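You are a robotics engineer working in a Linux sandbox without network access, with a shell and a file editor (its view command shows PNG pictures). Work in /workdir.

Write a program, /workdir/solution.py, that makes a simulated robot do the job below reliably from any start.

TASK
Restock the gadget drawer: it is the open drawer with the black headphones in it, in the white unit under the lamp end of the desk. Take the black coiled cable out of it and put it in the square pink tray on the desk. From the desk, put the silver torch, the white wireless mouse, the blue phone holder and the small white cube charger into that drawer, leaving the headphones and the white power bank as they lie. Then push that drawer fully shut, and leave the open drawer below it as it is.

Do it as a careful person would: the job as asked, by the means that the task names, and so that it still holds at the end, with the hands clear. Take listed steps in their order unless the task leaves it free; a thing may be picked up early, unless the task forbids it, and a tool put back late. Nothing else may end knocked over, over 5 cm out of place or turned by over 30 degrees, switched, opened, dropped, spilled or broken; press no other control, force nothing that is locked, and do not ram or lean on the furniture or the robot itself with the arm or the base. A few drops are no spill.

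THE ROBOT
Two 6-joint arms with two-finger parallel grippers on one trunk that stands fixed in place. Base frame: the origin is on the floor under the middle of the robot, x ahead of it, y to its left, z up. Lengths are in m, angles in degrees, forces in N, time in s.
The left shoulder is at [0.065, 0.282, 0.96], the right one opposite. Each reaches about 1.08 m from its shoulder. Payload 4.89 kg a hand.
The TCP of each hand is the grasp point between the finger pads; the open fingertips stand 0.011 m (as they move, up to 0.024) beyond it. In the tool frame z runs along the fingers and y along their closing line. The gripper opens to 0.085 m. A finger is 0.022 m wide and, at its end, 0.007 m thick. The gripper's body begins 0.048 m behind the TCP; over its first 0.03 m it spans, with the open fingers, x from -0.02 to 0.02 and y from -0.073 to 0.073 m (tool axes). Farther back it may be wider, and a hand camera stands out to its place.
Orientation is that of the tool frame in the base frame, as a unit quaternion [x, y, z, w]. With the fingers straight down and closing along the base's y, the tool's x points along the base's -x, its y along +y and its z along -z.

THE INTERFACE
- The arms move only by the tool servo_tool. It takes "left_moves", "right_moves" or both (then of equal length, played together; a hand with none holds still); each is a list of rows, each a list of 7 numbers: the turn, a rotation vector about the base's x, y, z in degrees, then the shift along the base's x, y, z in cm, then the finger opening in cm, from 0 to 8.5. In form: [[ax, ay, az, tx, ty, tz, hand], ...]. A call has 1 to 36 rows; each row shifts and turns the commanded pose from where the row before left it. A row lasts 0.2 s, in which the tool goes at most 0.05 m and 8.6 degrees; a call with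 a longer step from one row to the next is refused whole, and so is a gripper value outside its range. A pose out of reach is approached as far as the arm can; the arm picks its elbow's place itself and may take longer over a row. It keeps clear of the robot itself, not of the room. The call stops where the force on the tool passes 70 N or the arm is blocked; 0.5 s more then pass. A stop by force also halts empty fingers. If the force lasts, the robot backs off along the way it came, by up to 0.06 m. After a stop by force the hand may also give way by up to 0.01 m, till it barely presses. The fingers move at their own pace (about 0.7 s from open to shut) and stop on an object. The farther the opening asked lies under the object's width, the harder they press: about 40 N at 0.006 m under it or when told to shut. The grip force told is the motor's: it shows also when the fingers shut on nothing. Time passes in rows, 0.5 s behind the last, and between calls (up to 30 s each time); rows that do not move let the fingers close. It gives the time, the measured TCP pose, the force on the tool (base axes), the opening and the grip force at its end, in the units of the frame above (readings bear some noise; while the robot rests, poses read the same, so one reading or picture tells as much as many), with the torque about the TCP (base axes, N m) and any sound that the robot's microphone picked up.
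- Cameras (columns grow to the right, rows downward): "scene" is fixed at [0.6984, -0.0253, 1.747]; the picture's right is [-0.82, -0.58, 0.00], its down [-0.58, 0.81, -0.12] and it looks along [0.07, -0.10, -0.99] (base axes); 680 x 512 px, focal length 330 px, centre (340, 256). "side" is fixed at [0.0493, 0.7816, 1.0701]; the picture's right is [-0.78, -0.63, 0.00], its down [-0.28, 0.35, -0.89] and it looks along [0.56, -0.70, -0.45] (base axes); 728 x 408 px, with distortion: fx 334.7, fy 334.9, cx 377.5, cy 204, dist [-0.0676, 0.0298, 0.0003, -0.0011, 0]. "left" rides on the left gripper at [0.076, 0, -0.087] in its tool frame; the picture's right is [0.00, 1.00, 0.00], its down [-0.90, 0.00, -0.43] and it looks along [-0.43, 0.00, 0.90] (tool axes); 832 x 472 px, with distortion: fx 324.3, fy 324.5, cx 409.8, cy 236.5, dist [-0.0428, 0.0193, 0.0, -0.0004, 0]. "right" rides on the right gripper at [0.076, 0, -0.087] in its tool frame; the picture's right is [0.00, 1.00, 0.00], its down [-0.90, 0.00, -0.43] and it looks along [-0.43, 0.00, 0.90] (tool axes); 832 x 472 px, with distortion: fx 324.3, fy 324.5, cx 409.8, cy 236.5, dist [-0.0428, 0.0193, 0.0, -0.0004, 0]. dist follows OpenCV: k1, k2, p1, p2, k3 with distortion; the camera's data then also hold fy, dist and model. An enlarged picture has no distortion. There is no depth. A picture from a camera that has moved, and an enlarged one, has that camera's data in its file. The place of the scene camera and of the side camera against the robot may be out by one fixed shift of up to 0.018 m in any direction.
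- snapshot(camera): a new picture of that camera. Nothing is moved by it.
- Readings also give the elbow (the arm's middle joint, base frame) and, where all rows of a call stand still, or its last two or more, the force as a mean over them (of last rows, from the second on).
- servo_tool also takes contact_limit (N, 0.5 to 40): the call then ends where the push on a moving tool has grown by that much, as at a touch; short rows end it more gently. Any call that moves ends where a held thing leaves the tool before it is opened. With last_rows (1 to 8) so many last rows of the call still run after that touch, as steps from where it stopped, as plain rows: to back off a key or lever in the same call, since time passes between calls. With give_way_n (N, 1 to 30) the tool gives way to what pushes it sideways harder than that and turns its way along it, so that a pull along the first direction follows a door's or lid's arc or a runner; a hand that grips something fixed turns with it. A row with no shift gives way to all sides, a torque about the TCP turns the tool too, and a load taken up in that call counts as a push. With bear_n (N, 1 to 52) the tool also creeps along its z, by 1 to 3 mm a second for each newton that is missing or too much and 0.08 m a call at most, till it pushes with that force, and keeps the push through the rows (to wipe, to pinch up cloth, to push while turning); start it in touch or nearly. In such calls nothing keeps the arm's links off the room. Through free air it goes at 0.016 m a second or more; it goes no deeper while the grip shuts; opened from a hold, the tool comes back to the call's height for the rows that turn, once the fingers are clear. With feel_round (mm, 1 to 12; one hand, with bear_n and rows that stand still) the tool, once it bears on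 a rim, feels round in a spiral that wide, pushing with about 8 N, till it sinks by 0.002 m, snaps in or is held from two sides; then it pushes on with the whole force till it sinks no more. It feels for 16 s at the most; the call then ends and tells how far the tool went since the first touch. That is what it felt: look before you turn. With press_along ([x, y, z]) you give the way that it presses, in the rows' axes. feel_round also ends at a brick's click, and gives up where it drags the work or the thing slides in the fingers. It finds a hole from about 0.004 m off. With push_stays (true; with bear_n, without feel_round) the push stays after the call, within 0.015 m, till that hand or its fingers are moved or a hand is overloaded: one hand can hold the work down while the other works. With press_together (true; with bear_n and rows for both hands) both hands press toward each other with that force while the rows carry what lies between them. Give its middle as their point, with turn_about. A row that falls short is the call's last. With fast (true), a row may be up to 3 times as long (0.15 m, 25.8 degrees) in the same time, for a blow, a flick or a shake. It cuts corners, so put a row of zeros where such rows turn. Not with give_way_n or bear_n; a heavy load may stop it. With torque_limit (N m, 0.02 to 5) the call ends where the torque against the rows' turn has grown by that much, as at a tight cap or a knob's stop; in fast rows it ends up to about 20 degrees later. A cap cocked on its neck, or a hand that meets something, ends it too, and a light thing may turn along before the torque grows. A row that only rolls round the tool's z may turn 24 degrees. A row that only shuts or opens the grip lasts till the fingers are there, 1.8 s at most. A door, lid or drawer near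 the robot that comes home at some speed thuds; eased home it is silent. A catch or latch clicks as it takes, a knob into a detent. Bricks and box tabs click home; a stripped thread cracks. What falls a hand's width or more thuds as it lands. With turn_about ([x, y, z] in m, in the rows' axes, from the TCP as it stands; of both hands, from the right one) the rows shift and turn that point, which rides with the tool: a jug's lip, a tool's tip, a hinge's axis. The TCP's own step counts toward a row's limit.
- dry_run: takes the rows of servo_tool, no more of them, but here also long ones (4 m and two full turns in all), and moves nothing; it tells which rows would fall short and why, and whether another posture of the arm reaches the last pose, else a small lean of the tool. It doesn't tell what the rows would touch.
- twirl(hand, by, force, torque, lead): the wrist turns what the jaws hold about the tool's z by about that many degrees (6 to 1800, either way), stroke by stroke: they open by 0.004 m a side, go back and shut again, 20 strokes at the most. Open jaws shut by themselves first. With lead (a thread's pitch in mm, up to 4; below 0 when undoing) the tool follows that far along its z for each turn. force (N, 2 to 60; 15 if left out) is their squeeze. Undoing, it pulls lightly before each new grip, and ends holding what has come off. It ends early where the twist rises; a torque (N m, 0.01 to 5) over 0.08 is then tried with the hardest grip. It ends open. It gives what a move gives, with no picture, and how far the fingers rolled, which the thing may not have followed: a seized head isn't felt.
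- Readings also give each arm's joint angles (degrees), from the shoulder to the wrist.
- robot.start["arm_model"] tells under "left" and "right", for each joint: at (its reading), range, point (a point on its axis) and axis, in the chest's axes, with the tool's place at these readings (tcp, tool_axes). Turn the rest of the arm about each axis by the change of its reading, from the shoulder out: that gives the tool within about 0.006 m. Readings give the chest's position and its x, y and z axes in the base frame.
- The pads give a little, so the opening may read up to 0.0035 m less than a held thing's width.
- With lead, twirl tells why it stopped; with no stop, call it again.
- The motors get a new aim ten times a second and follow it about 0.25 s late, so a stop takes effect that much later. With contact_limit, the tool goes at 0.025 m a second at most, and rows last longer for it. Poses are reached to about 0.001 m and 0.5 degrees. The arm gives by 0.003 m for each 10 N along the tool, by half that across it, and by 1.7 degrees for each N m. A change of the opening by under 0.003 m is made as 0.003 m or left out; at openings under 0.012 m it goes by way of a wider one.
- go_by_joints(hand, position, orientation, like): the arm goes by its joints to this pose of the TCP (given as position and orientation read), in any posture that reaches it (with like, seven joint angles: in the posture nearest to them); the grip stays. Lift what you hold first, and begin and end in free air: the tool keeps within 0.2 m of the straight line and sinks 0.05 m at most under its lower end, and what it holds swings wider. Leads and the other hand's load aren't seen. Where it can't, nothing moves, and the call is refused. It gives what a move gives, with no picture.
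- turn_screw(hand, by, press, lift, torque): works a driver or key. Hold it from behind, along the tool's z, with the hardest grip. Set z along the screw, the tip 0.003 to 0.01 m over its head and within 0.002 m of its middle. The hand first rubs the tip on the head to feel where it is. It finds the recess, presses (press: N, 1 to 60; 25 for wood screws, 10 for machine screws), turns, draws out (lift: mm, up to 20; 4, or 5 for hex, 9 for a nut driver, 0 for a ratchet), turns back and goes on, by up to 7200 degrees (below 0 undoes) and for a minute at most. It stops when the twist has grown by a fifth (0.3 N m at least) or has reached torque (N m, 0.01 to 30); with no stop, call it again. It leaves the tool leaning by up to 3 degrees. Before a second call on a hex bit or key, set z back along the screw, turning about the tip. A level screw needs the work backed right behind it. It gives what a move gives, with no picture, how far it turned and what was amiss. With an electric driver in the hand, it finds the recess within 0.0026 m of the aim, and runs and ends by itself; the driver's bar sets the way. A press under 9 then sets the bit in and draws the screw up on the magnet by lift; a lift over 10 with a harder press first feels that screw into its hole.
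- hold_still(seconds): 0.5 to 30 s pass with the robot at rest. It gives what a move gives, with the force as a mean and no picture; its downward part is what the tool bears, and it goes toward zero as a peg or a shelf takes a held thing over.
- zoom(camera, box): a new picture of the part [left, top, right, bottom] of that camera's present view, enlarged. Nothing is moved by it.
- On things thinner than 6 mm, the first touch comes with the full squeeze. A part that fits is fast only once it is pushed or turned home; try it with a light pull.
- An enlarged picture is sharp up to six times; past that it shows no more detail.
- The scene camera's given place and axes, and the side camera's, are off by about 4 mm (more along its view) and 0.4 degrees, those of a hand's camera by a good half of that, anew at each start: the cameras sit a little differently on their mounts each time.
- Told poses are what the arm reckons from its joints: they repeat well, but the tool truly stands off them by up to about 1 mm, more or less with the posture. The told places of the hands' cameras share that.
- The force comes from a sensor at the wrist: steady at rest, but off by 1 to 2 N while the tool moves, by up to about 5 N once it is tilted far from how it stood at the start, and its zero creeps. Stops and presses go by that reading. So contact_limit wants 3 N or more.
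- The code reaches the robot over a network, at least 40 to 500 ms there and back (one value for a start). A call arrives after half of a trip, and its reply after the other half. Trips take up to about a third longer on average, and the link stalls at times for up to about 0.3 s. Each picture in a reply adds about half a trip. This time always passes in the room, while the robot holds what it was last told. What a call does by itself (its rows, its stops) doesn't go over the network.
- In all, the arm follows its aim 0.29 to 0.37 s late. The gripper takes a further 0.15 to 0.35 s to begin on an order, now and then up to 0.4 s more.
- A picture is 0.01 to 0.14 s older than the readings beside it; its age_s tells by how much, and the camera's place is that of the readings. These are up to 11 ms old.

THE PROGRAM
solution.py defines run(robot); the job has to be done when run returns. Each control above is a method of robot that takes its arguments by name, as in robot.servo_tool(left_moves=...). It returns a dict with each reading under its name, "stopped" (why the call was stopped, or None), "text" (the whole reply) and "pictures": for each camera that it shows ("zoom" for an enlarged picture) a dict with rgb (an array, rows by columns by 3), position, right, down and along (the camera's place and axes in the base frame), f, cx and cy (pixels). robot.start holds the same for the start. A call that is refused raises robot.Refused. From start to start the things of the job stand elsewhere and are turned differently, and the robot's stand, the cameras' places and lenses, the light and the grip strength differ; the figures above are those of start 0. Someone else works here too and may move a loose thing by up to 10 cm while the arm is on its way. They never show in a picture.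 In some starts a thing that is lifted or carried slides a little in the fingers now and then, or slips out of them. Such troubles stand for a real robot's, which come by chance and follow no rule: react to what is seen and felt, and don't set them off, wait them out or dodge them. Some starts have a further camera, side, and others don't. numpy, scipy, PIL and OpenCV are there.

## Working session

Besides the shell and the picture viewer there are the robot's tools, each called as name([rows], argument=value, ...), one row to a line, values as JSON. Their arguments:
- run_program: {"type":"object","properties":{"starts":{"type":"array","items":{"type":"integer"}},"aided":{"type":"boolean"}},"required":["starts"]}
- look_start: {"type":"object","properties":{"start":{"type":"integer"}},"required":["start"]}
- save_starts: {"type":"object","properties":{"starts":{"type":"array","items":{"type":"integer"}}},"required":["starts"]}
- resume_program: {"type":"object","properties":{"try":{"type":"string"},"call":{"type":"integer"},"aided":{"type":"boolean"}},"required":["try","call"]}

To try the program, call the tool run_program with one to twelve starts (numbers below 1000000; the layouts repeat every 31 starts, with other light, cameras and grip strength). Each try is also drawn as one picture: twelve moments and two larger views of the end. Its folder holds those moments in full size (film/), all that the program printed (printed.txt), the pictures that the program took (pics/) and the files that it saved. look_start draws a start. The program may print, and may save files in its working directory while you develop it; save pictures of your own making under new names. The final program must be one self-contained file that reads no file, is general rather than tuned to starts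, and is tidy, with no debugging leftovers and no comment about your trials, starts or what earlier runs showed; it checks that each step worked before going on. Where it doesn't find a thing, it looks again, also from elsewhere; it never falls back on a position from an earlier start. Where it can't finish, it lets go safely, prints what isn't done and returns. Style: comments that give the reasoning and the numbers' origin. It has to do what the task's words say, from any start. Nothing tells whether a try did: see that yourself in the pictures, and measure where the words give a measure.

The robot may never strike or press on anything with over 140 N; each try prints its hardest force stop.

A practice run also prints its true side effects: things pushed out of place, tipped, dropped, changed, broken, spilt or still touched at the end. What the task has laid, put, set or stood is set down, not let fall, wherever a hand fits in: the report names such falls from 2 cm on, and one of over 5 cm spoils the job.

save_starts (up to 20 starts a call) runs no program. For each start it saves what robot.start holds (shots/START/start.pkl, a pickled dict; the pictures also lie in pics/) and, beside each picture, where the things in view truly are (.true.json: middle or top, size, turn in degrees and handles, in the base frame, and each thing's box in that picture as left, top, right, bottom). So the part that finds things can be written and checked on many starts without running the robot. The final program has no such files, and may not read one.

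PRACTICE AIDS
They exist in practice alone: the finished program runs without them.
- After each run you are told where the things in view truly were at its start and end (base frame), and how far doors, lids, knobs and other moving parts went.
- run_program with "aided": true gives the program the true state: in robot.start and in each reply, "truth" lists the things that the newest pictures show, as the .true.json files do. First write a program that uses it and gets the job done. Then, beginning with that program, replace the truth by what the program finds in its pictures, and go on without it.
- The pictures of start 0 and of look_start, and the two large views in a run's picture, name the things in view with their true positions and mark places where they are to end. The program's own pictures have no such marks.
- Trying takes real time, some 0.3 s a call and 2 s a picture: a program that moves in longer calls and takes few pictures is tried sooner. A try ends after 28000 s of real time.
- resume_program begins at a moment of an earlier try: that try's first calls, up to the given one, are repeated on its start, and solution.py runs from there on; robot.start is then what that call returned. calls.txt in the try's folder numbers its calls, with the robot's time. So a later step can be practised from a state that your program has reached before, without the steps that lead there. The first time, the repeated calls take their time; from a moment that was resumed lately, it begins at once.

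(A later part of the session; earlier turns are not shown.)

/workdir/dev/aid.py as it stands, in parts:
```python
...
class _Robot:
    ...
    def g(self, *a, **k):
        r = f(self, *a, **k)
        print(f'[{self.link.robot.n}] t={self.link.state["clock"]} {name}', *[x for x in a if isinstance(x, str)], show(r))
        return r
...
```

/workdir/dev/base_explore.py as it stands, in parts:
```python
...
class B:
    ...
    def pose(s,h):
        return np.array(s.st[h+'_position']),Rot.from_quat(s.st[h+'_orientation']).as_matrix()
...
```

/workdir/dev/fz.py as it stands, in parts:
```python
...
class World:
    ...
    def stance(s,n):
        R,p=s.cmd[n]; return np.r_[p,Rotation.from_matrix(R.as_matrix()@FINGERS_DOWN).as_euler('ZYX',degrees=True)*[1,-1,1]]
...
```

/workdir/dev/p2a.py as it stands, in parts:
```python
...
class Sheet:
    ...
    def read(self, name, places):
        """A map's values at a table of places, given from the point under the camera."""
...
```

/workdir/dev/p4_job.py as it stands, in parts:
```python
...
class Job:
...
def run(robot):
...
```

```bash
cd /workdir; export OMP_NUM_THREADS=1; cat > dev/t30.py <<'EOF'
import sys,os; src=open('/workdir/dev/fz.py').read().split("if __name__")[0]; exec(src)
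P=builtins.print
_tk=Job.take
def tk(self,arm,g):
    W.log.append(f'take {g.name} {arm.name} {g.pose.round(3)} hand {g.stance[3:].round()} cost {g.cost:.1f}'); _tk(self,arm,g)
Job.take=tk
_rl=Job.release
def rl(self,arm,g,t):
    W.log.append(f'  lay {t.round(3)}'); _rl(self,arm,g,t)
Job.release=rl
w=World(int(sys.argv[1]),float(sys.argv[2]),float(sys.argv[3])); run(w)
P(*w.log,sep='\n'); P('desk',w.true.desk,'drawer',w.true.drawer)
EOF
for s in 453 466; do EDGE=.004 TURN=10 python3 dev/t30.py $s .05 .08 | grep -v "holder\|charger" | sed 's/  */ /g' | cut -c1-130 | head -48; echo; done
```

```text
take cable left [ 0.441 0.325 0.287 151.169] hand [361. -7. -0.] cost 0.8
 lay [ 0.87 -0.014 0.738 336.045]
take torch right [ 0.852 -0.416 0.734 153.547] hand [334. -14. 0.] cost 0.3
Trouble: no free place was found for the silver torch
take torch right [ 0.852 -0.415 0.734 153.216] hand [333. -14. 0.] cost 0.3
take torch right [ 0.852 -0.418 0.734 153.529] hand [334. -14. 0.] cost 0.3
take torch right [ 0.853 -0.418 0.734 151.917] hand [332. -14. 0.] cost 0.3
Trouble: no free place was found for the silver torch
take mouse left [ 0.817 -0.154 0.734 -151.175] hand [29. 14. -7.] cost 2.7
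 lay [ 0.577 0.3 0.287 179.761]
 lay [ 0.464 0.306 0.287 89.761]
 lay [ 0.542 0.378 0.287 89.761]
moved torch [ 0.803 -0.411 0.734 146.641]
moved torch [ 0.775 -0.372 0.734 154.372]
take torch right [ 0.776 -0.371 0.734 154.048] hand [334. 14. 0.] cost 0.3
 lay [ 0.839 0.099 0.734 179.761]
take torch right [ 0.839 0.099 0.734 179.65 ] hand [360. 14. 0.] cost 0.3
 lay [ 0.839 0.099 0.734 179.761]
take torch right [ 0.84 0.097 0.734 180.828] hand [361. 14. 0.] cost 0.6
 lay [ 0.839 0.099 0.734 179.761]
take torch right [ 0.838 0.099 0.734 178.135] hand [358. 14. 0.] cost 0.3
 lay [ 0.839 0.099 0.734 179.761]
take torch right [ 0.841 0.096 0.734 180.939] hand [361. 14. 0.] cost 0.6
 lay [ 0.839 0.099 0.734 179.761]
take torch right [ 0.84 0.099 0.734 179.995] hand [360. 14. 0.] cost 0.3
 lay [ 0.839 0.099 0.734 179.761]
take torch right [ 0.837 0.1 0.734 179.908] hand [360. 14. 0.] cost 0.3
 lay [ 0.839 0.099 0.734 179.761]
take torch right [ 0.84 0.098 0.734 178.942] hand [359. 14. 0.] cost 0.3
slip torch [ 0.838 0.102 0.734 207.559]
Trouble: the silver torch slipped out of the fingers
take torch right [ 0.836 0.101 0.734 207.27 ] hand [387. 14. 0.] cost 0.3
 lay [ 0.839 0.099 0.734 179.761]
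take torch right [ 0.842 0.098 0.734 180.078] hand [360. 14. 0.] cost 0.3
 lay [ 0.839 0.099 0.734 179.761]
Not done: the silver torch is not in the drawer; the drawer is not shut
desk [0.74 0.3 0.734 0. ] drawer [0.34 0.3 0.287 0. ]

take cable left [ 0.423 0.238 0.287 -10.968] hand [319. -28. -0.] cost 2.0
 lay [ 0.882 -0.122 0.738 150.358]
moved torch [ 0.782 -0.325 0.734 171.969]
Trouble: neither arm can take the silver torch where it lies
drag mouse [0.043 0.025]
take mouse right [ 0.839 -0.252 0.734 169.005] hand [349. 7. 0.] cost 1.1
 lay [ 0.853 0.021 0.734 219.974]
take mouse left [ 0.851 0.021 0.734 219.971] hand [400. 7. 0.] cost 0.1
 lay [ 0.578 0.198 0.287 179.974]
 lay [ 0.464 0.204 0.287 269.974]
 lay [ 0.524 0.264 0.287 179.974]
take torch right [ 0.78 -0.325 0.734 172.455] hand [352. 0. 0.] cost 0.0
 lay [ 0.843 0.001 0.734 179.974]
moved torch [ 0.901 -0.024 0.734 172.158]
drag torch [-0.005 0.019]
take torch right [ 0.895 -0.005 0.734 172.152] hand [352. 14. 0.] cost 1.1
 lay [ 0.843 0.001 0.734 179.974]
moved torch [ 0.861 0.081 0.734 172.683]
take torch right [ 0.862 0.081 0.734 172.003] hand [352. 14. 0.] cost 3.4
 lay [ 0.843 0.001 0.734 179.974]
take torch right [ 0.84 -0. 0.734 180.573] hand [361. 7. 0.] cost 0.1
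 lay [ 0.843 0.001 0.734 179.974]
moved torch [ 0.879 -0.012 0.734 177.104]
take torch right [ 0.88 -0.012 0.734 176.642] hand [357. 7. 0.] cost 3.7
 lay [ 0.843 0.001 0.734 179.974]
take torch right [ 0.841 0.001 0.734 180.344] hand [360. 7. 0.] cost 0.1
 lay [ 0.843 0.001 0.734 179.974]
take torch right [ 0.844 0. 0.734 180.257] hand [360. 7. 0.] cost 0.1
 lay [ 0.843 0.001 0.734 179.974]
take torch right [ 0.844 -0. 0.734 179.501] hand [360. 7. 0.] cost 0.1
 lay [ 0.843 0.001 0.734 179.974]
take torch right [ 0.842 0.002 0.734 181.676] hand [362. 7. 0.] cost 0.1
 lay [ 0.843 0.001 0.734 179.974]
Not done: the silver torch is not in the drawer; the drawer is not shut
desk [0.74 0.2 0.734 0. ] drawer [0.34 0.2 0.287 0. ]
```

```bash
cd /workdir; ls; ls dev; wc -l dev/p*.py; cat /tmp/bash_jobs.1000/34de72e426f5/stdout | tail -20
```

```text
__pycache__
dev
pics
runs
shots
solution.py
start0
v
aid.py
bak1
bak2
bak3
bak4
base_explore.py
bdrop.sh
build.py
cand.py
dict_.py
drop.py
ds.py
ed.py
fz.py
mont.py
p1_core.py
p2a.py
p2a_old.py
p2b.py
p2b_old.py
p2c.py
p3_plan.py
p4_job.py
show.py
sum3.py
summ.py
summ2.py
t1.py
t10.py
t11.py
t12.py
t13.py
t14.py
t15.py
t16.py
t17.py
t18.py
t19.py
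t2.py
t20.py
t21.py
t22.py
t23.py
t24.py
t25.py
t25b.py
t26.py
t27.py
t28.py
t29.py
t2r.py
t3.py
t30.py
t4.py
t5.py
t6.py
t6r.py
t7.py
t8.py
t9.py
t9r.py
t_cal.py
t_dbg.py
t_ik.py
t_plan.py
t_push.py
u.py
vt.py
   438 dev/p1_core.py
   348 dev/p2a.py
   247 dev/p2a_old.py
   193 dev/p2b.py
   113 dev/p2b_old.py
   325 dev/p2c.py
   375 dev/p3_plan.py
   424 dev/p4_job.py
  2463 total
```

```bash
cd /workdir; cat dev/p3_plan.py
```

```text
# ----------------------------------------------------------------------------------------------
# Planning: how to take a thing, where to lay it, and the way between. Costs share one scale, on
# which 1 is a slight drawback: a lean of 25 degrees, 8 mm of clearance, 4 cm off a slot.
# ----------------------------------------------------------------------------------------------
HOVER = 0.12                  # from here the hand's camera sees all of the thing under it
TIP_GAP = 0.0025              # left under the fingertips: just over the error of heights and poses
LEAST_ROOM = 0.002            # one cell of the height map
CLUTTER_HEIGHT = 0.022        # taken for pens, notes and whatever else lies on the desk
RELEASE = 0.012               # the fingers open by this much to let go: 6 mm clear on each side
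SPARES = (0.024, 0.017, 0.011)            # opening over a thing's width, by the room beside it
PITCHES = np.arange(-35, 36, 7)           # leaning farther, the hand's camera nears the surface
DRAG = 10.0                   # cost of dragging a thing first: that of a tight and rolled grasp
ABOVE = 0.055                 # a load comes straight down from here, just over the tallest gadget


class Room:
    """What the pictures have shown so far."""

    def __init__(self):
        self.drawer = None    # the drawer's frame
        self.desk = None      # the same axes, at the desk's edge
        self.poses = {}
        self.set_down = set()     # things that a hand set down where they lie
        self.clutter = np.zeros(HeightMap.SHAPE, bool)            # all other things on the desk

    def surface(self, z):
        """The frame of the desk or of the drawer, and the ranges in it where things can lie."""
        if z < DESK_Z:
            last = to_local(self.drawer, self.desk)[0] + 0.04    # seen at a slant under the desk
            return self.drawer, (0.025, last), (-0.135, 0.135)
        return self.desk, (-0.01, 0.35), (-0.95, 0.19)       # as far as the arms reach

    def floor_at(self, pose):
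        """The height of what lies under a pose: drawer floor, desk or tray floor."""
        if pose[2] < DESK_Z:
            return DRAWER_Z
        in_tray = TRAY in self.poses and (abs(to_local(self.poses[TRAY], pose)) < TRAY_HALF).all()
        return DESK_Z + TRAY_FLOOR * in_tray

    def heights(self, without=None, clutter=True):
        world = HeightMap()
        if clutter:
            world.add_mask(self.clutter, DESK_Z + CLUTTER_HEIGHT)
        world.add(self.desk, rectangle(0, 1, -2, 2), DESK_Z)
        world.add(self.drawer, rectangle(0, FRONT_THICK, -FRONT_HALF, FRONT_HALF), FRONT_Z)
        for side in (-1, 1):
            world.add(self.drawer, rectangle(0, 1, side * INNER_HALF, side * OUTER_HALF), WALL_Z)
        for name, pose in self.poses.items():
            thing = THINGS[name]
            if name == TRAY and without != TRAY:
                inner = thing.outline - np.sign(thing.outline) * TRAY_WALL
                world.add(pose, np.vstack([thing.outline, thing.outline[:1], inner, inner[:1]]),
                          pose[2] + thing.height)
            elif name != without:
                world.add(pose, thing.outline, pose[2] + thing.height)
        return world

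    def is_home(self, name):
        """Whether the thing was last seen lying wholly on the floor of its place."""
        pose = self.poses.get(name)
        if pose is None:
            return False
        outline = to_world(pose, THINGS[name].outline)
        if name == CABLE:
            return (TRAY in self.poses and DESK_Z <= pose[2] < DESK_Z + 2 * TRAY_FLOOR
                    and (abs(to_local(self.poses[TRAY], outline)) < TRAY_HALF).all())
        x, y = to_local(self.drawer, outline).T
        return pose[2] < DRAWER_Z + 0.005 and x.min() > 0 and abs(y).max() < OUTER_HALF


def tightness(room):
    """Cost of little clearance: none from 12 mm on, well over what the cameras may be out by."""
    return np.where(room < LEAST_ROOM, np.inf, (np.maximum(0, 0.012 - room) / 0.004) ** 2)


@dataclass
class Grasp:
    name: str
    pose: np.ndarray          # of the thing when the hand has this stance
    stance: np.ndarray
    width: float
    opening: float
    cost: float
    drag_to: np.ndarray = None            # set if the fingertips only rest on top, to drag it there

    @property
    def level(self):
        """The stance without its roll: the pads stand the thing square between them."""
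        return self.stance * [1, 1, 1, 1, 1, 0]

    def stances_for(self, poses):
        """The stances that bring the held thing to these poses."""
        poses = np.asarray(poses, float)
        stances = np.tile(self.level, poses.shape[:-1] + (1,))
        stances[..., :2] = to_world(poses, to_local(self.pose, self.stance))
        stances[..., 2:4] += poses[..., 2:4] - self.pose[2:4]
        return stances

    def pose_at(self, stance):
        """Where the held thing is when the hand has another stance."""
        pose = self.pose + (stance - self.stance)[..., :4]
        pose[..., :2] = stance[..., :2] - turned(to_local(self.pose, self.stance), pose[..., 3])
        return pose

    @property
    def load(self):
        """The thing's outline in the tool frame, as high as the fingertips."""
        outline = to_world(self.pose, along_outline(THINGS[self.name].outline, 0.008))
        points = at_height(outline, self.pose[2] + TIP_GAP)
        return (points - self.stance[:3]) @ tool_axes(self.level)


def grasps(arm, name, pose, world, each=3):
    """The best few ways to take the thing by each hold and from each side, cheapest first.

    The fingertips go as low as they can, which gives the pads the most of the thing to hold.
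    """
    thing, found = THINGS[name], []
    rolls = np.arange(-thing.most_roll, thing.most_roll + 1, 7)
    for hold, flip in itertools.product(thing.holds, (0, 180)):
        angles = grid([pose[3] + hold.turn + flip], PITCHES, rolls)
        point = np.r_[to_world(pose, hold.point[:2]), pose[2] + hold.point[2]]
        aims = np.c_[np.tile(point, (len(angles), 1)), angles]
        up = tool_axes(aims)[:, 2]
        options = []
        for spare in SPARES:
            opening = min(hold.width + spare, WIDE_OPEN)
            tips = np.vstack([hand_balls(opening), hand_balls(hold.width)])[:, :3]
            lowest = hold.point[2] + (up @ tips.T).min(1)
            stances = backed(aims, (lowest - TIP_GAP) / up[:, 2])
            way_in = [backed(stances, by) for by in (0, 0.015, 0.03, HOVER)]
            cost, room = arm.room(world, np.stack(way_in + [raised(stances, 0.04)]), opening)
            room[0] = np.minimum(room[0], 2 * arm.room(world, stances, hold.width)[1])
            cost = (cost.max(0) + tightness(room.min(0)) + tightness(spare / 2) + hold.cost
                    + (angles[:, 1] / 25) ** 2 + (3 * angles[:, 2] / max(thing.most_roll, 1)) ** 2)
            options.append((cost, stances, np.full(len(cost), opening)))
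        cost, stances, opening = map(np.concatenate, zip(*options))
        pitches = set()
        for k in np.argsort(cost)[:np.isfinite(cost).sum()]:
            # Other pitches matter later, in reaching the place where the thing is laid.
            if all(abs(stances[k, 4] - pitch) > 10 for pitch in pitches) and len(pitches) < each:
                pitches.add(stances[k, 4])
                found.append(Grasp(name, pose, stances[k], hold.width, opening[k], cost[k]))
    return sorted(found, key=lambda grasp: grasp.cost)


def takings(arm, name, poses, world):
    """A quick cost of taking the thing at each of many poses, by its best hold and without roll."""
    hold = THINGS[name].holds[0]
    points = at_height(to_world(poses, hold.point[:2]),
                       poses[:, 2] + tip_reach(hold.width) + TIP_GAP)
    cost = np.full(len(poses), np.inf)
    for flip, pitch in itertools.product((0, 180), PITCHES[1::2]):
        leaning = np.tile([pitch, 0], (len(poses), 1))
        stances = np.c_[points, poses[:, 3] + hold.turn + flip, leaning]
        posture, room = arm.room(world, stances, min(hold.width + SPARES[0], WIDE_OPEN))
        cost = np.minimum(cost, posture + tightness(room) + (pitch / 25) ** 2)
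    return cost


def drags(arm, name, pose, room, world):
    """Ways to draw a boxed-in thing straight out to where the fingers fit round it."""
    thing, perch = THINGS[name], THINGS[name].perch
    shifts = np.vstack([circle(0, 0, length, 24) for length in (0, 0.02, 0.035, 0.05, 0.07, 0.1)])
    ways = pose + np.linspace(0, 1, 21)[:, None, None] * np.c_[shifts, 0 * shifts]
    # It may lie against what boxes it in, so its outline is taken 3 mm smaller.
    outline = along_outline(thing.outline - 0.003 * np.sign(thing.outline), 0.004)
    swept = at_height(to_world(ways[..., None, :], outline), pose[2] + TRAY_FLOOR / 2)
    inward = to_local(room.surface(pose[2])[0], ways[-1])[:, 0]
    taking = takings(arm, name, ways[-1], world)
    # Nothing else is pushed along, the desk's edge comes no nearer, and there is a clear gain.
    useful = ((world.clearance(swept) > 0).all((0, 2)) & (inward >= min(inward[0], 0.06))
              & (taking < min(taking[0], DRAG) - 2))
    ways, cost = ways[::4, useful], (DRAG + taking + np.linalg.norm(shifts, axis=1) / 0.03)[useful]
    point = np.r_[to_world(pose, perch.point[:2]), pose[2] + perch.point[2]]
    found = []
    for flip, pitch in itertools.product((0, 180), PITCHES[1::2]):
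        stance = backed(np.r_[point, pose[3] + flip, pitch, 0], tip_reach(perch.width))
        drag = Grasp(name, pose, stance, perch.width, perch.width, 0.0)
        posture, space = arm.room(world, drag.stances_for(ways), perch.width, headroom=0.0)
        way_in = arm.room(world, backed(stance, HOVER)[None], WIDE_OPEN)
        total = (cost + posture.max(0) + tightness(space.min(0)) + (pitch / 15) ** 2
                 + way_in[0] + tightness(way_in[1]))
        if np.isfinite(total).any():
            drag.cost, drag.drag_to = total.min(), ways[-1, total.argmin()]
            found.append(drag)
    return found


def lookouts(arms, pose, world):
    """For each arm that reaches, the stance for a close picture of a place; the easier first."""
    angles = grid(np.arange(0, 360, 30), PITCHES, [0])
    stances = backed(np.c_[np.tile(pose[:3] + [0, 0, 0.025], (len(angles), 1)), angles], HOVER)
    awkward = (angles[:, 1] / 25) ** 2 + abs(wrap(angles[:, 0])) / 180
    costs = np.array([cost + tightness(room - 0.015) + awkward
                      for cost, room in (arm.room(world, stances, WIDE_OPEN) for arm in arms)])
    return [(arms[k], stances[costs[k].argmin()])
            for k in np.argsort(costs.min(1)) if np.isfinite(costs[k]).any()]


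def free_poses(name, frame, local, world, cost, most=1200):
    """Of poses given in a frame, those where the thing has room, with their costs."""
    poses = np.c_[to_world(frame, local[:, :2]), np.full(len(local), frame[2]),
                  local[:, 2] + frame[3]]
    outline = along_outline(THINGS[name].outline, 0.008)
    points, z = np.vstack([outline, outline[::3] / 2]), frame[2] + TRAY_FLOOR / 2

    def least_room(some):
        return world.clearance(at_height(to_world(some[:, None], points), z)).min(1)

    room = in_parts(least_room, poses)
    cost = cost + tightness(room) - 20 * np.minimum(room, 0.025)
    best = np.argsort(cost)[:min(most, np.isfinite(cost).sum())]
    return poses[best], cost[best]


def home_poses(name, room, world):
    """Where the thing can lie in the tray or the drawer."""
    if name == CABLE:
        steps = np.arange(-0.02, 0.0201, 0.002)
        local = grid(steps, steps, np.arange(0, 360, 6.0))
        tray = room.poses[TRAY] + [0, 0, TRAY_FLOOR, 0]
        return free_poses(name, tray, local, world, 0.0)
    # Lying along the drawer's travel, the torch cannot roll when the drawer is pushed.
    local = grid(np.arange(0.04, 0.32, 0.006), np.arange(-0.12, 0.121, 0.006), [0, 90, 180, 270])
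    cost = (np.linalg.norm(local[:, :2] - THINGS[name].slot, axis=1) / 0.04
            + (local[:, 2] % 180 > 0) * {TORCH: 5.0, MOUSE: 1.0}.get(name, 0.0))
    return free_poses(name, room.drawer, local, world, cost)


def relay_poses(name, room, world, giver, taker):
    """Free places on the desk where one arm can lay the thing and the other can take it."""
    local = grid(np.arange(0.03, 0.26, 0.01), np.arange(-0.55, 0.1, 0.01), np.arange(0, 360, 20.0))
    outline = turned(THINGS[name].outline, local[:, 2:])
    local = local[local[:, 0] + outline[..., 0].min(1) > 0.012]          # all of it on the desk
    places = to_world(room.desk, local[:, :2])
    reach = np.max([np.linalg.norm(places - arm.shoulder[:2], axis=1) for arm in (giver, taker)], 0)
    # Best well within the reach of both, and not so near the edge that a slip would go over it.
    cost = np.maximum(0, reach - 0.85) / 0.04 + np.maximum(0, 0.08 - local[:, 0]) / 0.03
    poses, cost = free_poses(name, room.desk, local, world, cost, 600)
    cost = cost + takings(taker, name, poses, world)
    best = np.argsort(cost)[:np.isfinite(cost).sum()]
    return poses[best], cost[best]


def placings(arm, grasp, targets, world):
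    """Cost of laying the held thing at each of the target poses."""
    poses, cost = targets
    stances = grasp.stances_for(poses)
    posture, room = arm.room(world, np.stack([stances, raised(stances, 0.07)]),
                             grasp.width + RELEASE)
    return cost + posture.max(0) + tightness(room.min(0))


def routes(arm, room, start, goal, loaded):
    """Ways from one stance to another, the lowest first: up, across and down.

    At the levels tried, a load passes over the pens, the tray and the gadgets in turn, and an
    empty hand over the gadgets, the mug and the bottle. The hand leaves and enters the drawer in
    a shaft far enough out for the wrist to pass the desk's edge, and crosses the edge over the
    drawer, so a load is never over the floor.
    """
    start, goal = arm.unwound(start), arm.unwound(goal)
    levels = (0.79, 0.815, 0.85, 0.92, 1.02)[0 if loaded else 2:]
    over_walls = FRONT_Z + 0.09           # room for a load under the fingertips

    def at(stance, z, xy=None):
        return np.r_[stance[:2] if xy is None else xy, z, stance[3:]]

    low = [stance[2] < DESK_Z for stance in (start, goal)]
    if all(low):
        yield [start, goal]
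        for z in (DRAWER_Z + 0.09, DRAWER_Z + 0.13, DRAWER_Z + 0.17, over_walls):
            yield [start, at(start, max(start[2], z)), at(goal, max(goal[2], z)), goal]
    # (how far out from the desk, share of the rise that is straight up). A slanting rise is for
    # a hand so near the robot that its wrist would meet the plate on the way up.
    shafts = [(None, 1)] + [(0.21, 1), (0.16, 1), (0.12, 1), (0.21, 0.3)] * any(low)
    for level, (out, straight) in itertools.product(levels, shafts):
        legs = []
        for stance, is_low in zip((start, goal), low):
            if is_low:
                shaft = stance[:2] if out is None else to_world(room.desk, [-out, 0.03])
                z = max(stance[2], over_walls)
                legs.append([stance, raised(stance, straight * (z - stance[2])),
                             at(stance, z, shaft), at(stance, level, shaft)])
            else:
                rise = max(0.0, level - stance[2])
                legs.append([stance, backed(stance, rise / -tool_axes(stance)[2, 2])])
        a, b = legs[0][-1], legs[1][-1]
        middle = (a + b) / 2
        x, y = to_local(room.desk, middle)
        passes = [(max(x, 0.1), y), (x, y), (min(x, 0.06), y), (x + 0.06, y)]
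        if any(low):
            y = to_local(room.desk, b if low[0] else a)[1]
            passes = [(x, np.clip(y, -side, side))
                      for x, side in [(0.06, 0.06), (0.1, 0.06), (0.03, 0.08), (0.0, 0.09)]]
        # Upright, or nearer its shoulder, a hand can turn where it would else lack the reach.
        if not loaded:
            passes.append(to_local(room.desk, 0.8 * middle[:2] + 0.2 * arm.shoulder[:2]))
        for leaning, place in itertools.product((1, 0), passes):
            via = np.r_[to_world(room.desk, place), middle[2:4], middle[4:] * leaning]
            yield legs[0] + [via] + legs[1][::-1]


def sampled(path, spacing):
    """Stances along a path. A degree counts as the 2.5 mm that it moves the gripper's body."""
    stances = [path[0]]
    for a, b in zip(path, path[1:]):
        count = 1 + int((np.linalg.norm(b[:3] - a[:3]) + np.abs(b - a)[3:].sum() / 400) / spacing)
        stances += list(np.linspace(a, b, count + 1)[1:])
    return np.array(stances[1:])


def is_clear(arm, world, path, opening, load=None):
    """Whether all of a path is in reach, with 15 mm round the hand once it is on its way."""
    stances = sampled(path, 0.015)
    cost, room = arm.room(world, stances, opening, load, headroom=0.015)
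    # Straight over its ends the way is as free as the ends are, and those are checked apart.
    at_ends = np.any([(np.linalg.norm(stances[:, :2] - end[:2], axis=1) < 0.02)
                      & (abs(stances[:, 3:] - end[3:]).sum(1) < 6) & (stances[:, 2] < end[2] + 0.15)
                      for end in (path[0], path[-1])], 0)
    # A hand may stand just outside the model's cautious limits, and still has to get away.
    setting_out = np.linalg.norm(stances[:, :3] - path[0][:3], axis=1) < 0.02
    least = 0.015
    if load is None:          # from a tight place, it need only gain 3 mm of room with every step
        least = np.minimum(least, room[0] + 0.003 * (np.cumsum(~at_ends) - 1))
    return (setting_out | np.isfinite(cost) & (at_ends | (room >= least))).all()


def hazard(room, world, path, load):
    """Cost of a way for a load that may slip: its height, and its length over things or floor."""
    stances = sampled(path, 0.015)
    stances = stances[stances[:, 2] > DESK_Z]
    if not len(stances):
        return 0.0
    points = stances[:, None, :3] + load @ np.swapaxes(tool_axes(stances), -1, -2)
    over_things = (world.clearance(at_height(points[..., :2], DESK_Z + 0.005)) < 0.008).any(1)
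    x, y = to_local(room.desk, stances).T
    over_floor = (x < 0.03) & (abs(y) > 0.11)
    return 0.1 * over_things.sum() + 0.4 * over_floor.sum() + 30 * (stances[:, 2].max() - DESK_Z)


def route(arm, room, world, start, goal, held=None, accept=lambda path: True):
    """The first clear way. A load is carried low, and where it can be over the bare desk."""
    opening, load = (held.width, held.load) if held else (arm.opening, None)
    paths = routes(arm, room, start, goal, loaded=held is not None)
    if held:
        paths = sorted(paths, key=lambda path: hazard(room, world, path, load))
    return next((path for path in paths
                 if is_clear(arm, world, path, opening, load) and accept(path)), None)


def transfers(arm, name, pose, targets, world):
    """(cost, grasp, target) for moving a thing with one arm, cheapest first."""
    found = []
    for grasp in grasps(arm, name, pose, world):
        # A hand that has come to look keeps its stance unless another is clearly better.
        turn = abs(arm.unwound(grasp.stance) - arm.stance)[3:].sum()
        cost = grasp.cost + min(turn / 30, 1.5)
        if not len(targets[0]) or found and cost + targets[1][0] > min(found)[0] + 3:
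            continue
        costs = cost + placings(arm, grasp, targets, world)
        if np.isfinite(costs.min()):
            found.append((costs.min(), len(found), grasp, targets[0][costs.argmin()]))
    return [(cost, grasp, target) for cost, _, grasp, target in sorted(found)]


def lifted(arm, grasp, world):
    """The stance just after the pick: up, and a little away from whatever the thing lay against."""
    shifts = np.vstack([[0, 0], circle(0, 0, 0.006, 8)])
    stances = raised(grasp.stance, 0.006) + np.c_[shifts, np.zeros((len(shifts), 4))]
    cost, room = arm.room(world, stances, grasp.width, grasp.load)
    return stances[np.argmin(cost - 1000 * np.minimum(room, 0.006))]
```

```bash
cd /workdir; cat dev/p4_job.py
```

```text
# ----------------------------------------------------------------------------------------------
# The job
# ----------------------------------------------------------------------------------------------
TOUCH = 4.0                   # N: over the 1 to 2 N that the wrist sensor is off by in motion
BEAR = 6.0                    # N on top of a thing to drag it: several times the weight of any
ATTEMPTS = 10                 # for each thing; a relay, a slip or a moved thing each use up one
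LOOK_Z = 1.02                 # the fingertips then pass over the bottle, the tallest thing
CARRYING = 0.028              # a row's step with a load: 0.14 m/s, so that nothing swings
FEELING = 0.004               # and where a touch is expected: 0.02 m/s, so that it stops in time
PUSH_Z = 0.385                # the fingertips then meet the drawer's front under its grip notch
SHUT = 0.008                  # a smaller gap is within what the desk's edge may be misjudged by
SQUEEZE = 0.013               # asked under a thing's width: twice what gives the full grip force


class Job:
    def __init__(self, robot):
        self.link = Link(robot)
        self.left, self.right = self.arms = Arm("left", self.link), Arm("right", self.link)
        self.room = Room()
        self.eyes = Eyes(self.link, self.room)
        self.failed_grasps = []
        self.carried = set()
        self.drawer_shut = False

    # Moving ---------------------------------------------------------------------------------
    def travel(self, arm, goal, held=None):
        path = route(arm, self.room, self.room.heights(), arm.stance, goal, held, arm.can_follow)
        if path is None:
            raise Stuck(f"the {arm.name} hand has no clear way")
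        self.move(arm, path[1:], held, CARRYING if held else STRIDE)

    def move(self, arm, path, held=None, step=STRIDE):
        done = arm.follow(path, step)
        self.check_grip(arm, held)
        if not done:
            raise Stuck(f"the {arm.name} hand was stopped on its way")

    def check_grip(self, arm, held):
        if held and not arm.grips():
            raise Slipped(f"the {THINGS[held.name].title} slipped out of the fingers")

    def back_off(self, arm, by):
        """Along the fingers, which keeps in sight what they leave; if that is tight, upward."""
        stances = np.array([backed(arm.stance, by), raised(arm.stance, by), arm.stance])
        cost, room = arm.room(self.room.heights(), stances, arm.opening)
        self.move(arm, [stances[np.argmax(cost + tightness(room) < np.inf)]])

    def park(self, arm):
        """Up beside its own shoulder, out of the other arm's way and of everything else."""
        goal = np.array([0.45, 1.3 * arm.shoulder[1], 1.0, 0, 0, 0])
        if np.linalg.norm(arm.stance[:3] - goal[:3]) > 0.01:
            self.travel(arm, goal)

    def make_room_for(self, arm):
        self.park(self.right if arm is self.left else self.left)

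    # Looking --------------------------------------------------------------------------------
    def views_from(self, arm, stances):
        """Pictures from those of the stances that the hand can get to."""
        self.make_room_for(arm)
        arm.opening = WIDE_OPEN
        views = []
        for stance in stances:
            try:
                self.travel(arm, arm.within_reach(stance))
            except Stuck:
                continue
            views.append(self.eyes.look(arm))
        return views

    def find_furniture(self):
        """From high over where the robot faces, so no knowledge of the room is needed."""
        views = []
        for x, y, pitch in [(0.6, 0.25, -22), (0.68, 0.25, 0), (0.62, 0.1, -10), (0.62, 0.4, -10)]:
            self.move(self.left, [np.array([x, y, LOOK_Z, 0, pitch, 0])])
            views.append(self.eyes.look(self.left))
            if len(views) > 1 and self.eyes.find_furniture(views):
                return
        raise Stuck("the desk and its open drawer were not found")

    def over_desk(self, x, y, pitch):
        return np.r_[to_world(self.room.desk, [x, y]), LOOK_Z, self.room.desk[3], pitch, 0]

    def at_drawer(self, x, z, pitch, y=0.0):
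        return np.r_[to_world(self.room.drawer, [x, y]), z, self.room.drawer[3], pitch, 0]

    def survey_desk(self, names, turn=0):
        """Six overlapping pictures, at a slant: from straight above, the desk glares.

        Each further turn of a search looks from other places.
        """
        ahead, pitch = [(0.05, 15), (0.12, 5), (-0.02, 25)][turn]
        views = []
        for arm, places in ((self.left, (0.05, -0.17, -0.38)), (self.right, (-0.3, -0.55, -0.77))):
            views += self.views_from(arm, [self.over_desk(ahead, y, pitch) for y in places])
        if views:
            self.follow_leads(self.eyes.survey_desk(views, names))
            self.eyes.mark_clutter(views)

    def survey_drawer(self, names, turn=0):
        """One picture that holds all of the drawer, and a nearer one of its front half."""
        side = (0, 0.06, -0.06)[turn]
        views = self.views_from(self.left, [self.at_drawer(0.24, 0.72, -22, side),
                                            self.at_drawer(0.22, 0.55, -15, side)])
        if views:
            self.follow_leads(self.eyes.survey_drawer(views, names))

    def follow_leads(self, leads):
        """What lies far off or behind the tray is hard to make out, so a close look decides."""
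        for name, lead in leads:
            for arm, stance in lookouts(self.arms, lead, self.room.heights()):
                if name in self.room.poses or any(self.eyes.inspect(name, view, lead)
                                                  for view in self.views_from(arm, [stance])):
                    break

    def search(self, name, near=None):
        """Looks for a thing thrice over. One that was carried may have fallen on either side."""
        surveys = [self.survey_desk, self.survey_drawer]
        if name not in self.carried:
            surveys = [surveys[name == CABLE]]
        elif near is not None and to_local(self.room.desk, near)[0] < 0:
            surveys.reverse()
        for turn in range(3):
            for survey in surveys:
                if name not in self.room.poses:
                    survey({name}, turn)
            if name in self.room.poses:
                return
            self.eyes.misses.append(name)
        raise Lost(f"the {THINGS[name].title} was not found")

    # Taking and laying ----------------------------------------------------------------------
    def targets(self, arm, name, world):
        """Only the left arm reaches into the drawer; the right one lays things where it can."""
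        if arm is self.left:
            return home_poses(name, self.room, world)
        return relay_poses(name, self.room, world, self.right, self.left)

    def carry_plans(self, name, world):
        """Arms and grasps with which the thing can be taken, carried and laid, the best first."""
        pose, options = self.room.poses[name], []
        # A relay is one more chance to drop the thing, and a second relay seldom gains anything.
        for arm, extra in ((self.left, 0.0), (self.right, 5.0 + 15 * (name in self.room.set_down))):
            if not options or options[0][0] > extra:
                options += [(cost + extra + self.distrust(grasp), arm, grasp, target)
                            for cost, grasp, target
                            in transfers(arm, name, pose, self.targets(arm, name, world), world)]
                options.sort(key=lambda option: option[0])
        for _, arm, grasp, target in options:
            if route(arm, self.room, world, raised(grasp.stance, 0.05),
                     raised(grasp.stances_for(target), ABOVE), grasp):
                yield arm, grasp

    def plan(self, name):
        """The arm and the grasp with which the thing is best carried off or, boxed in, dragged."""
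        def cost(plan):
            return plan[1].cost + self.distrust(plan[1])

        # Most clutter is flatter than it is taken to be, and the fingers come down by touch.
        for clutter in (True, False):
            world = self.room.heights(name, clutter)
            plans = list(itertools.islice(self.carry_plans(name, world), 1))
            if THINGS[name].perch and (not plans or cost(plans[0]) > DRAG):
                plans += [(arm, drag) for arm in self.arms
                          for drag in drags(arm, name, self.room.poses[name], self.room, world)]
            if plans:
                return min(plans, key=cost)
        raise Stuck(f"neither arm can take the {THINGS[name].title} where it lies")

    def distrust(self, grasp):
        """A grasp is noted as failed before it is tried, and struck off when it has worked."""
        return 4.0 * sum(np.linalg.norm(stance[:3] - grasp.stance[:3]) < 0.012
                         and abs(wrap(stance - grasp.stance)[3:]).sum() < 20
                         for stance in self.failed_grasps)

    def approach(self, name):
        """Brings a hand just over the thing, planning anew as long as it is seen elsewhere."""
        arm, grasp = self.plan(name)
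        for _ in range(5):
            self.failed_grasps.append(grasp.stance)
            self.make_room_for(arm)
            arm.opening = WIDE_OPEN
            self.travel(arm, backed(grasp.stance, HOVER))
            self.look_again(arm, name)
            self.failed_grasps.pop()
            came, (arm, grasp) = arm, self.plan(name)
            change = abs(arm.unwound(backed(grasp.stance, HOVER)) - came.stance)
            if arm is came and change[:3].max() < 0.04 and change[3:].max() < 20:
                # A last look from just over it shows whether it has been moved meanwhile.
                arm.opening = grasp.opening
                self.move(arm, [backed(grasp.stance, THINGS[name].height + 0.02)], step=0.03)
                if self.eyes.still_there(name, self.eyes.look(arm)):
                    return arm, grasp
                self.move(arm, [backed(grasp.stance, HOVER)])
        raise Stuck(f"the {THINGS[name].title} is not seen twice in one place")

    def look_again(self, arm, name):
        self.eyes.update(name, self.eyes.look(arm))
        if name not in self.room.poses:
            raise Stuck(f"the {THINGS[name].title} is not where it was")

    def drag(self, arm, perch):
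        """Slides a thing along under the fingertips: their rubber grips it better than the desk."""
        self.failed_grasps.append(perch.stance)
        arm.follow([backed(perch.stance, -0.01)], FEELING, contact_limit=TOUCH)
        if abs(arm.stance[2] - perch.stance[2]) > 0.008:
            raise Stuck(f"the fingers did not come to rest on the {THINGS[perch.name].title}")
        arm.follow([arm.stance], bear_n=BEAR)
        arm.follow([arm.stance + np.r_[perch.drag_to - perch.pose, 0, 0]], FEELING, bear_n=BEAR)
        self.move(arm, [backed(arm.stance, 0.02)], step=0.01)
        self.room.poses[perch.name] = perch.drag_to
        arm.opening = WIDE_OPEN
        self.back_off(arm, HOVER - 0.02)
        self.look_again(arm, perch.name)

    def take(self, arm, grasp):
        name = grasp.name
        self.failed_grasps.append(grasp.stance)
        arm.follow([grasp.stance], FEELING, contact_limit=TOUCH)
        if np.linalg.norm(arm.stance[:3] - grasp.stance[:3]) > 0.005:
            raise Stuck(f"the fingers met something on their way to the {THINGS[name].title}")
        arm.set_opening(grasp.width - SQUEEZE)
        # The pads give by up to 3.5 mm, and a thing gripped a little askew is a little wider.
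        if not -0.006 < arm.reading("gripper_width") - grasp.width < 0.005:
            self.eyes.forget(name, mistaken=not arm.grips())
            raise Stuck(f"the fingers did not close on the {THINGS[name].title} as they should")
        self.failed_grasps.pop()
        self.carried.add(name)
        grasp.stance = arm.stance
        self.eyes.forget(name)
        clear = lifted(arm, grasp, self.room.heights())
        self.move(arm, [clear, raised(clear, 0.024)], grasp, step=0.015)

    def lay(self, arm, held):
        """Sets the held thing down by touch; where it meets something too high, tries beside."""
        blocked, heights, looked = [], [], False
        for _ in range(8):
            world = self.room.heights()
            poses, cost = self.targets(arm, held.name, world)
            for pose in blocked:
                distance = np.linalg.norm(poses[:, :2] - pose[:2], axis=1)
                cost = cost + 6 * (distance < (0.005 if held.name == CABLE else 0.025))
            turn = abs(wrap(held.stances_for(poses)[:, 3] - arm.stance[3]))
            cost = placings(arm, held, (poses, cost + looked * np.minimum(turn / 30, 1.5)), world)
            if not np.isfinite(cost).any():
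                break
            target = poses[cost.argmin()]
            stance = held.stances_for(target)
            above = raised(stance, ABOVE)
            change = abs(arm.unwound(above) - arm.stance)
            if not looked or change[:3].max() > 0.04 or change[3:].max() > 20:
                self.travel(arm, above, held)
                self.eyes.update_held(held, arm.stance, self.eyes.look(arm))
                looked = True
                continue
            self.move(arm, [above, raised(stance, 0.04)], held, step=0.02)
            arm.follow([raised(stance, -0.006)], FEELING, contact_limit=TOUCH)
            self.check_grip(arm, held)
            # An early touch is an obstacle, or the thing has slid down in the fingers. It has slid
            # if no obstacle is that low, or if it touched equally early in another place.
            early = arm.stance[2] - stance[2]
            as_before = any(abs(early - other) < 0.002 for other in heights)
            if early < (0.022 if as_before else 0.013):
                self.release(arm, held, target)
                return
            blocked.append(target)
            heights.append(early)
            looked = False
        raise Stuck(f"no free place was found for the {THINGS[held.name].title}")

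    def release(self, arm, held, target):
        """Opens, rises straight out of the thing, and looks whether it lies where it should."""
        arm.set_opening(arm.reading("gripper_width") + RELEASE)
        self.room.poses[held.name] = target
        self.room.set_down.add(held.name)
        self.move(arm, [raised(arm.stance, 0.05)], step=0.015)
        self.back_off(arm, HOVER - 0.04)
        self.eyes.confirm(held.name, self.eyes.look(arm))

    def let_go(self):
        """Leaves both hands empty and clear; what one still holds is set down under it."""
        for arm in self.arms:
            if arm.grips():
                floor = DESK_Z if to_local(self.room.desk, arm.stance)[0] > 0 else DRAWER_Z
                arm.follow([raised(arm.stance, floor + 0.02 - arm.stance[2])], FEELING,
                           contact_limit=TOUCH)
                arm.set_opening(arm.reading("gripper_width") + RELEASE)
            height = arm.stance[2] - (DESK_Z if arm.stance[2] > DESK_Z else DRAWER_Z)
            if height < 0.1:
                arm.follow([raised(arm.stance, 0.11 - height)], 0.02)

    def is_placed(self, name):
        return self.room.is_home(name) and name in self.room.set_down

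    def bring(self, name):
        """Sets a thing down in its place. One that has merely fallen there is taken up again.

        It is sought before it is given up, too, so that nothing gets laid on top of it.
        """
        near, troubles = None, collections.Counter()
        for attempt in itertools.count():
            arm = None
            try:
                self.search(name, near)
                if name == CABLE:
                    self.search(TRAY)
                hopeless = attempt >= ATTEMPTS or max(troubles.values(), default=0) > 3
                if self.is_placed(name) or hopeless:
                    return
                near = self.room.poses[name]
                arm, grasp = self.approach(name)
                if grasp.drag_to is None:
                    self.take(arm, grasp)
                    self.lay(arm, grasp)
                else:
                    self.drag(arm, grasp)
            except Stuck as trouble:
                print(f"Trouble: {trouble}")
                near = near if arm is None else arm.stance
                self.let_go()
                if isinstance(trouble, Lost) or attempt >= ATTEMPTS:
                    return
                if isinstance(trouble, Slipped):
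                    self.eyes.fallen.add(name)
                else:
                    troubles[str(trouble)] += 1
                self.eyes.forget(name)

    # Shutting the drawer --------------------------------------------------------------------
    def get_before_drawer(self, arm):
        """Brings the shut fingers down between the robot and the drawer's front.

        The wrist has to stay off the robot's own plate, so the hand comes down leaning back.
        """
        at, world = self.at_drawer, self.room.heights()
        for gap, y, pitch in itertools.product((0.05, 0.04, 0.03), (0, -0.13, -0.19),
                                               (-15, -30, -40)):
            path = [arm.stance, at(0.08, 0.49, pitch, y), at(-gap, 0.47, pitch, y),
                    at(-gap, 0.41, pitch, y), at(-gap - 0.005, PUSH_Z, pitch / 2, y),
                    at(-gap, PUSH_Z, 0)]
            if arm.room(world, sampled(path, 0.004), 0.0)[1].min() > 0.006 and arm.can_follow(path):
                self.move(arm, path[1:], step=0.03)
                return
        raise Stuck("the hand cannot get in front of the drawer")

    def shut_drawer(self):
        arm, at = self.left, self.at_drawer
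        shut = to_local(self.room.drawer, self.room.desk)[0] + OVERHANG      # where its face ends
        self.make_room_for(arm)
        arm.opening = 0.0
        self.travel(arm, at(min(0.15, shut - 0.17), 0.53, -15))
        self.get_before_drawer(arm)
        # The side of the fingers pushes until the wrist nears the desk; then the hand leans and
        # their tips do. These stand so far ahead of the TCP:
        side, tips = 0.011, 0.025
        tips_z = PUSH_Z - 0.025
        self.move(arm, [at(0.0, PUSH_Z, 0)], step=FEELING)
        self.move(arm, [at(shut - 0.15 - side, PUSH_Z, 0)], step=0.01)
        self.move(arm, [at(shut - 0.20, PUSH_Z, 0), at(shut - 0.20, tips_z, 45)], step=0.02)
        self.move(arm, [at(shut - 0.165, tips_z, 45)], step=0.005)
        # Eased home at 6 mm/s, and pressed harder, up to the 40 N that a drawer may take, only if
        # it is felt or seen to stop short of the unit's face.
        for push in (15, 30, 40):
            self.move(arm, [at(shut - tips - 0.03, tips_z, 45)], step=0.01)
            arm.follow([at(shut - tips + 0.02, tips_z, 45)], 0.0012, contact_limit=push)
            felt = shut - tips - to_local(self.room.drawer, arm.stance)[0]
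            self.move(arm, [at(shut - 0.16, 0.40, 45), at(shut - 0.19, 0.56, 0)], step=0.03)
            self.drawer_shut = max(felt, self.eyes.drawer_gap(self.eyes.look(arm))) < SHUT
            if self.drawer_shut:
                return
            self.move(arm, [at(shut - 0.16, 0.40, 45)], step=0.03)

    # All of it ------------------------------------------------------------------------------
    def work(self):
        room = self.room
        self.find_furniture()
        for turn in range(2):
            for survey, names in ((self.survey_desk, {TRAY, MUG, BOTTLE, *GADGETS}),
                                  (self.survey_drawer, {CABLE, HEADPHONES, POWER_BANK})):
                if names - set(room.poses):
                    survey(names - set(room.poses), turn)
        self.bring(CABLE)
        if not self.is_placed(CABLE):
            raise Stuck("the cable has to be in the tray before the drawer is filled")
        for name in GADGETS:
            self.bring(name)
        # A thing that was in the way may be gone by now, and one laid down may have been moved.
        if room.is_home(CABLE):
            y = to_local(room.desk, room.poses[TRAY])[1]
            for view in self.views_from(self.left, [self.over_desk(0.05, y, 15)]):
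                self.eyes.confirm(CABLE, view)
        for name in (CABLE, *GADGETS):
            self.bring(name)
        if all(room.is_home(name) for name in (CABLE, *GADGETS)):
            self.shut_drawer()

    def withdraw(self):
        if self.room.desk is not None:
            self.let_go()
            for arm in self.arms:
                self.park(arm)

    def undone(self):
        steps = []
        for name in (CABLE, *GADGETS):
            title, place = THINGS[name].title, "pink tray" if name == CABLE else "drawer"
            if not self.room.is_home(name):
                steps.append(f"the {title} is not in the {place}")
            elif not self.is_placed(name):
                steps.append(f"the {title} fell into the {place} and was not laid anew")
        return steps + ["the drawer is not shut"] * (not self.drawer_shut)


def run(robot):
    job = Job(robot)
    for step in (job.work, job.withdraw):
        try:
            step()
        except (Stuck, robot.Refused) as trouble:
            print(f"Giving up: {trouble}")
    undone = job.undone()
    print("Not done: " + "; ".join(undone) if undone else "The drawer is restocked and shut.")
```

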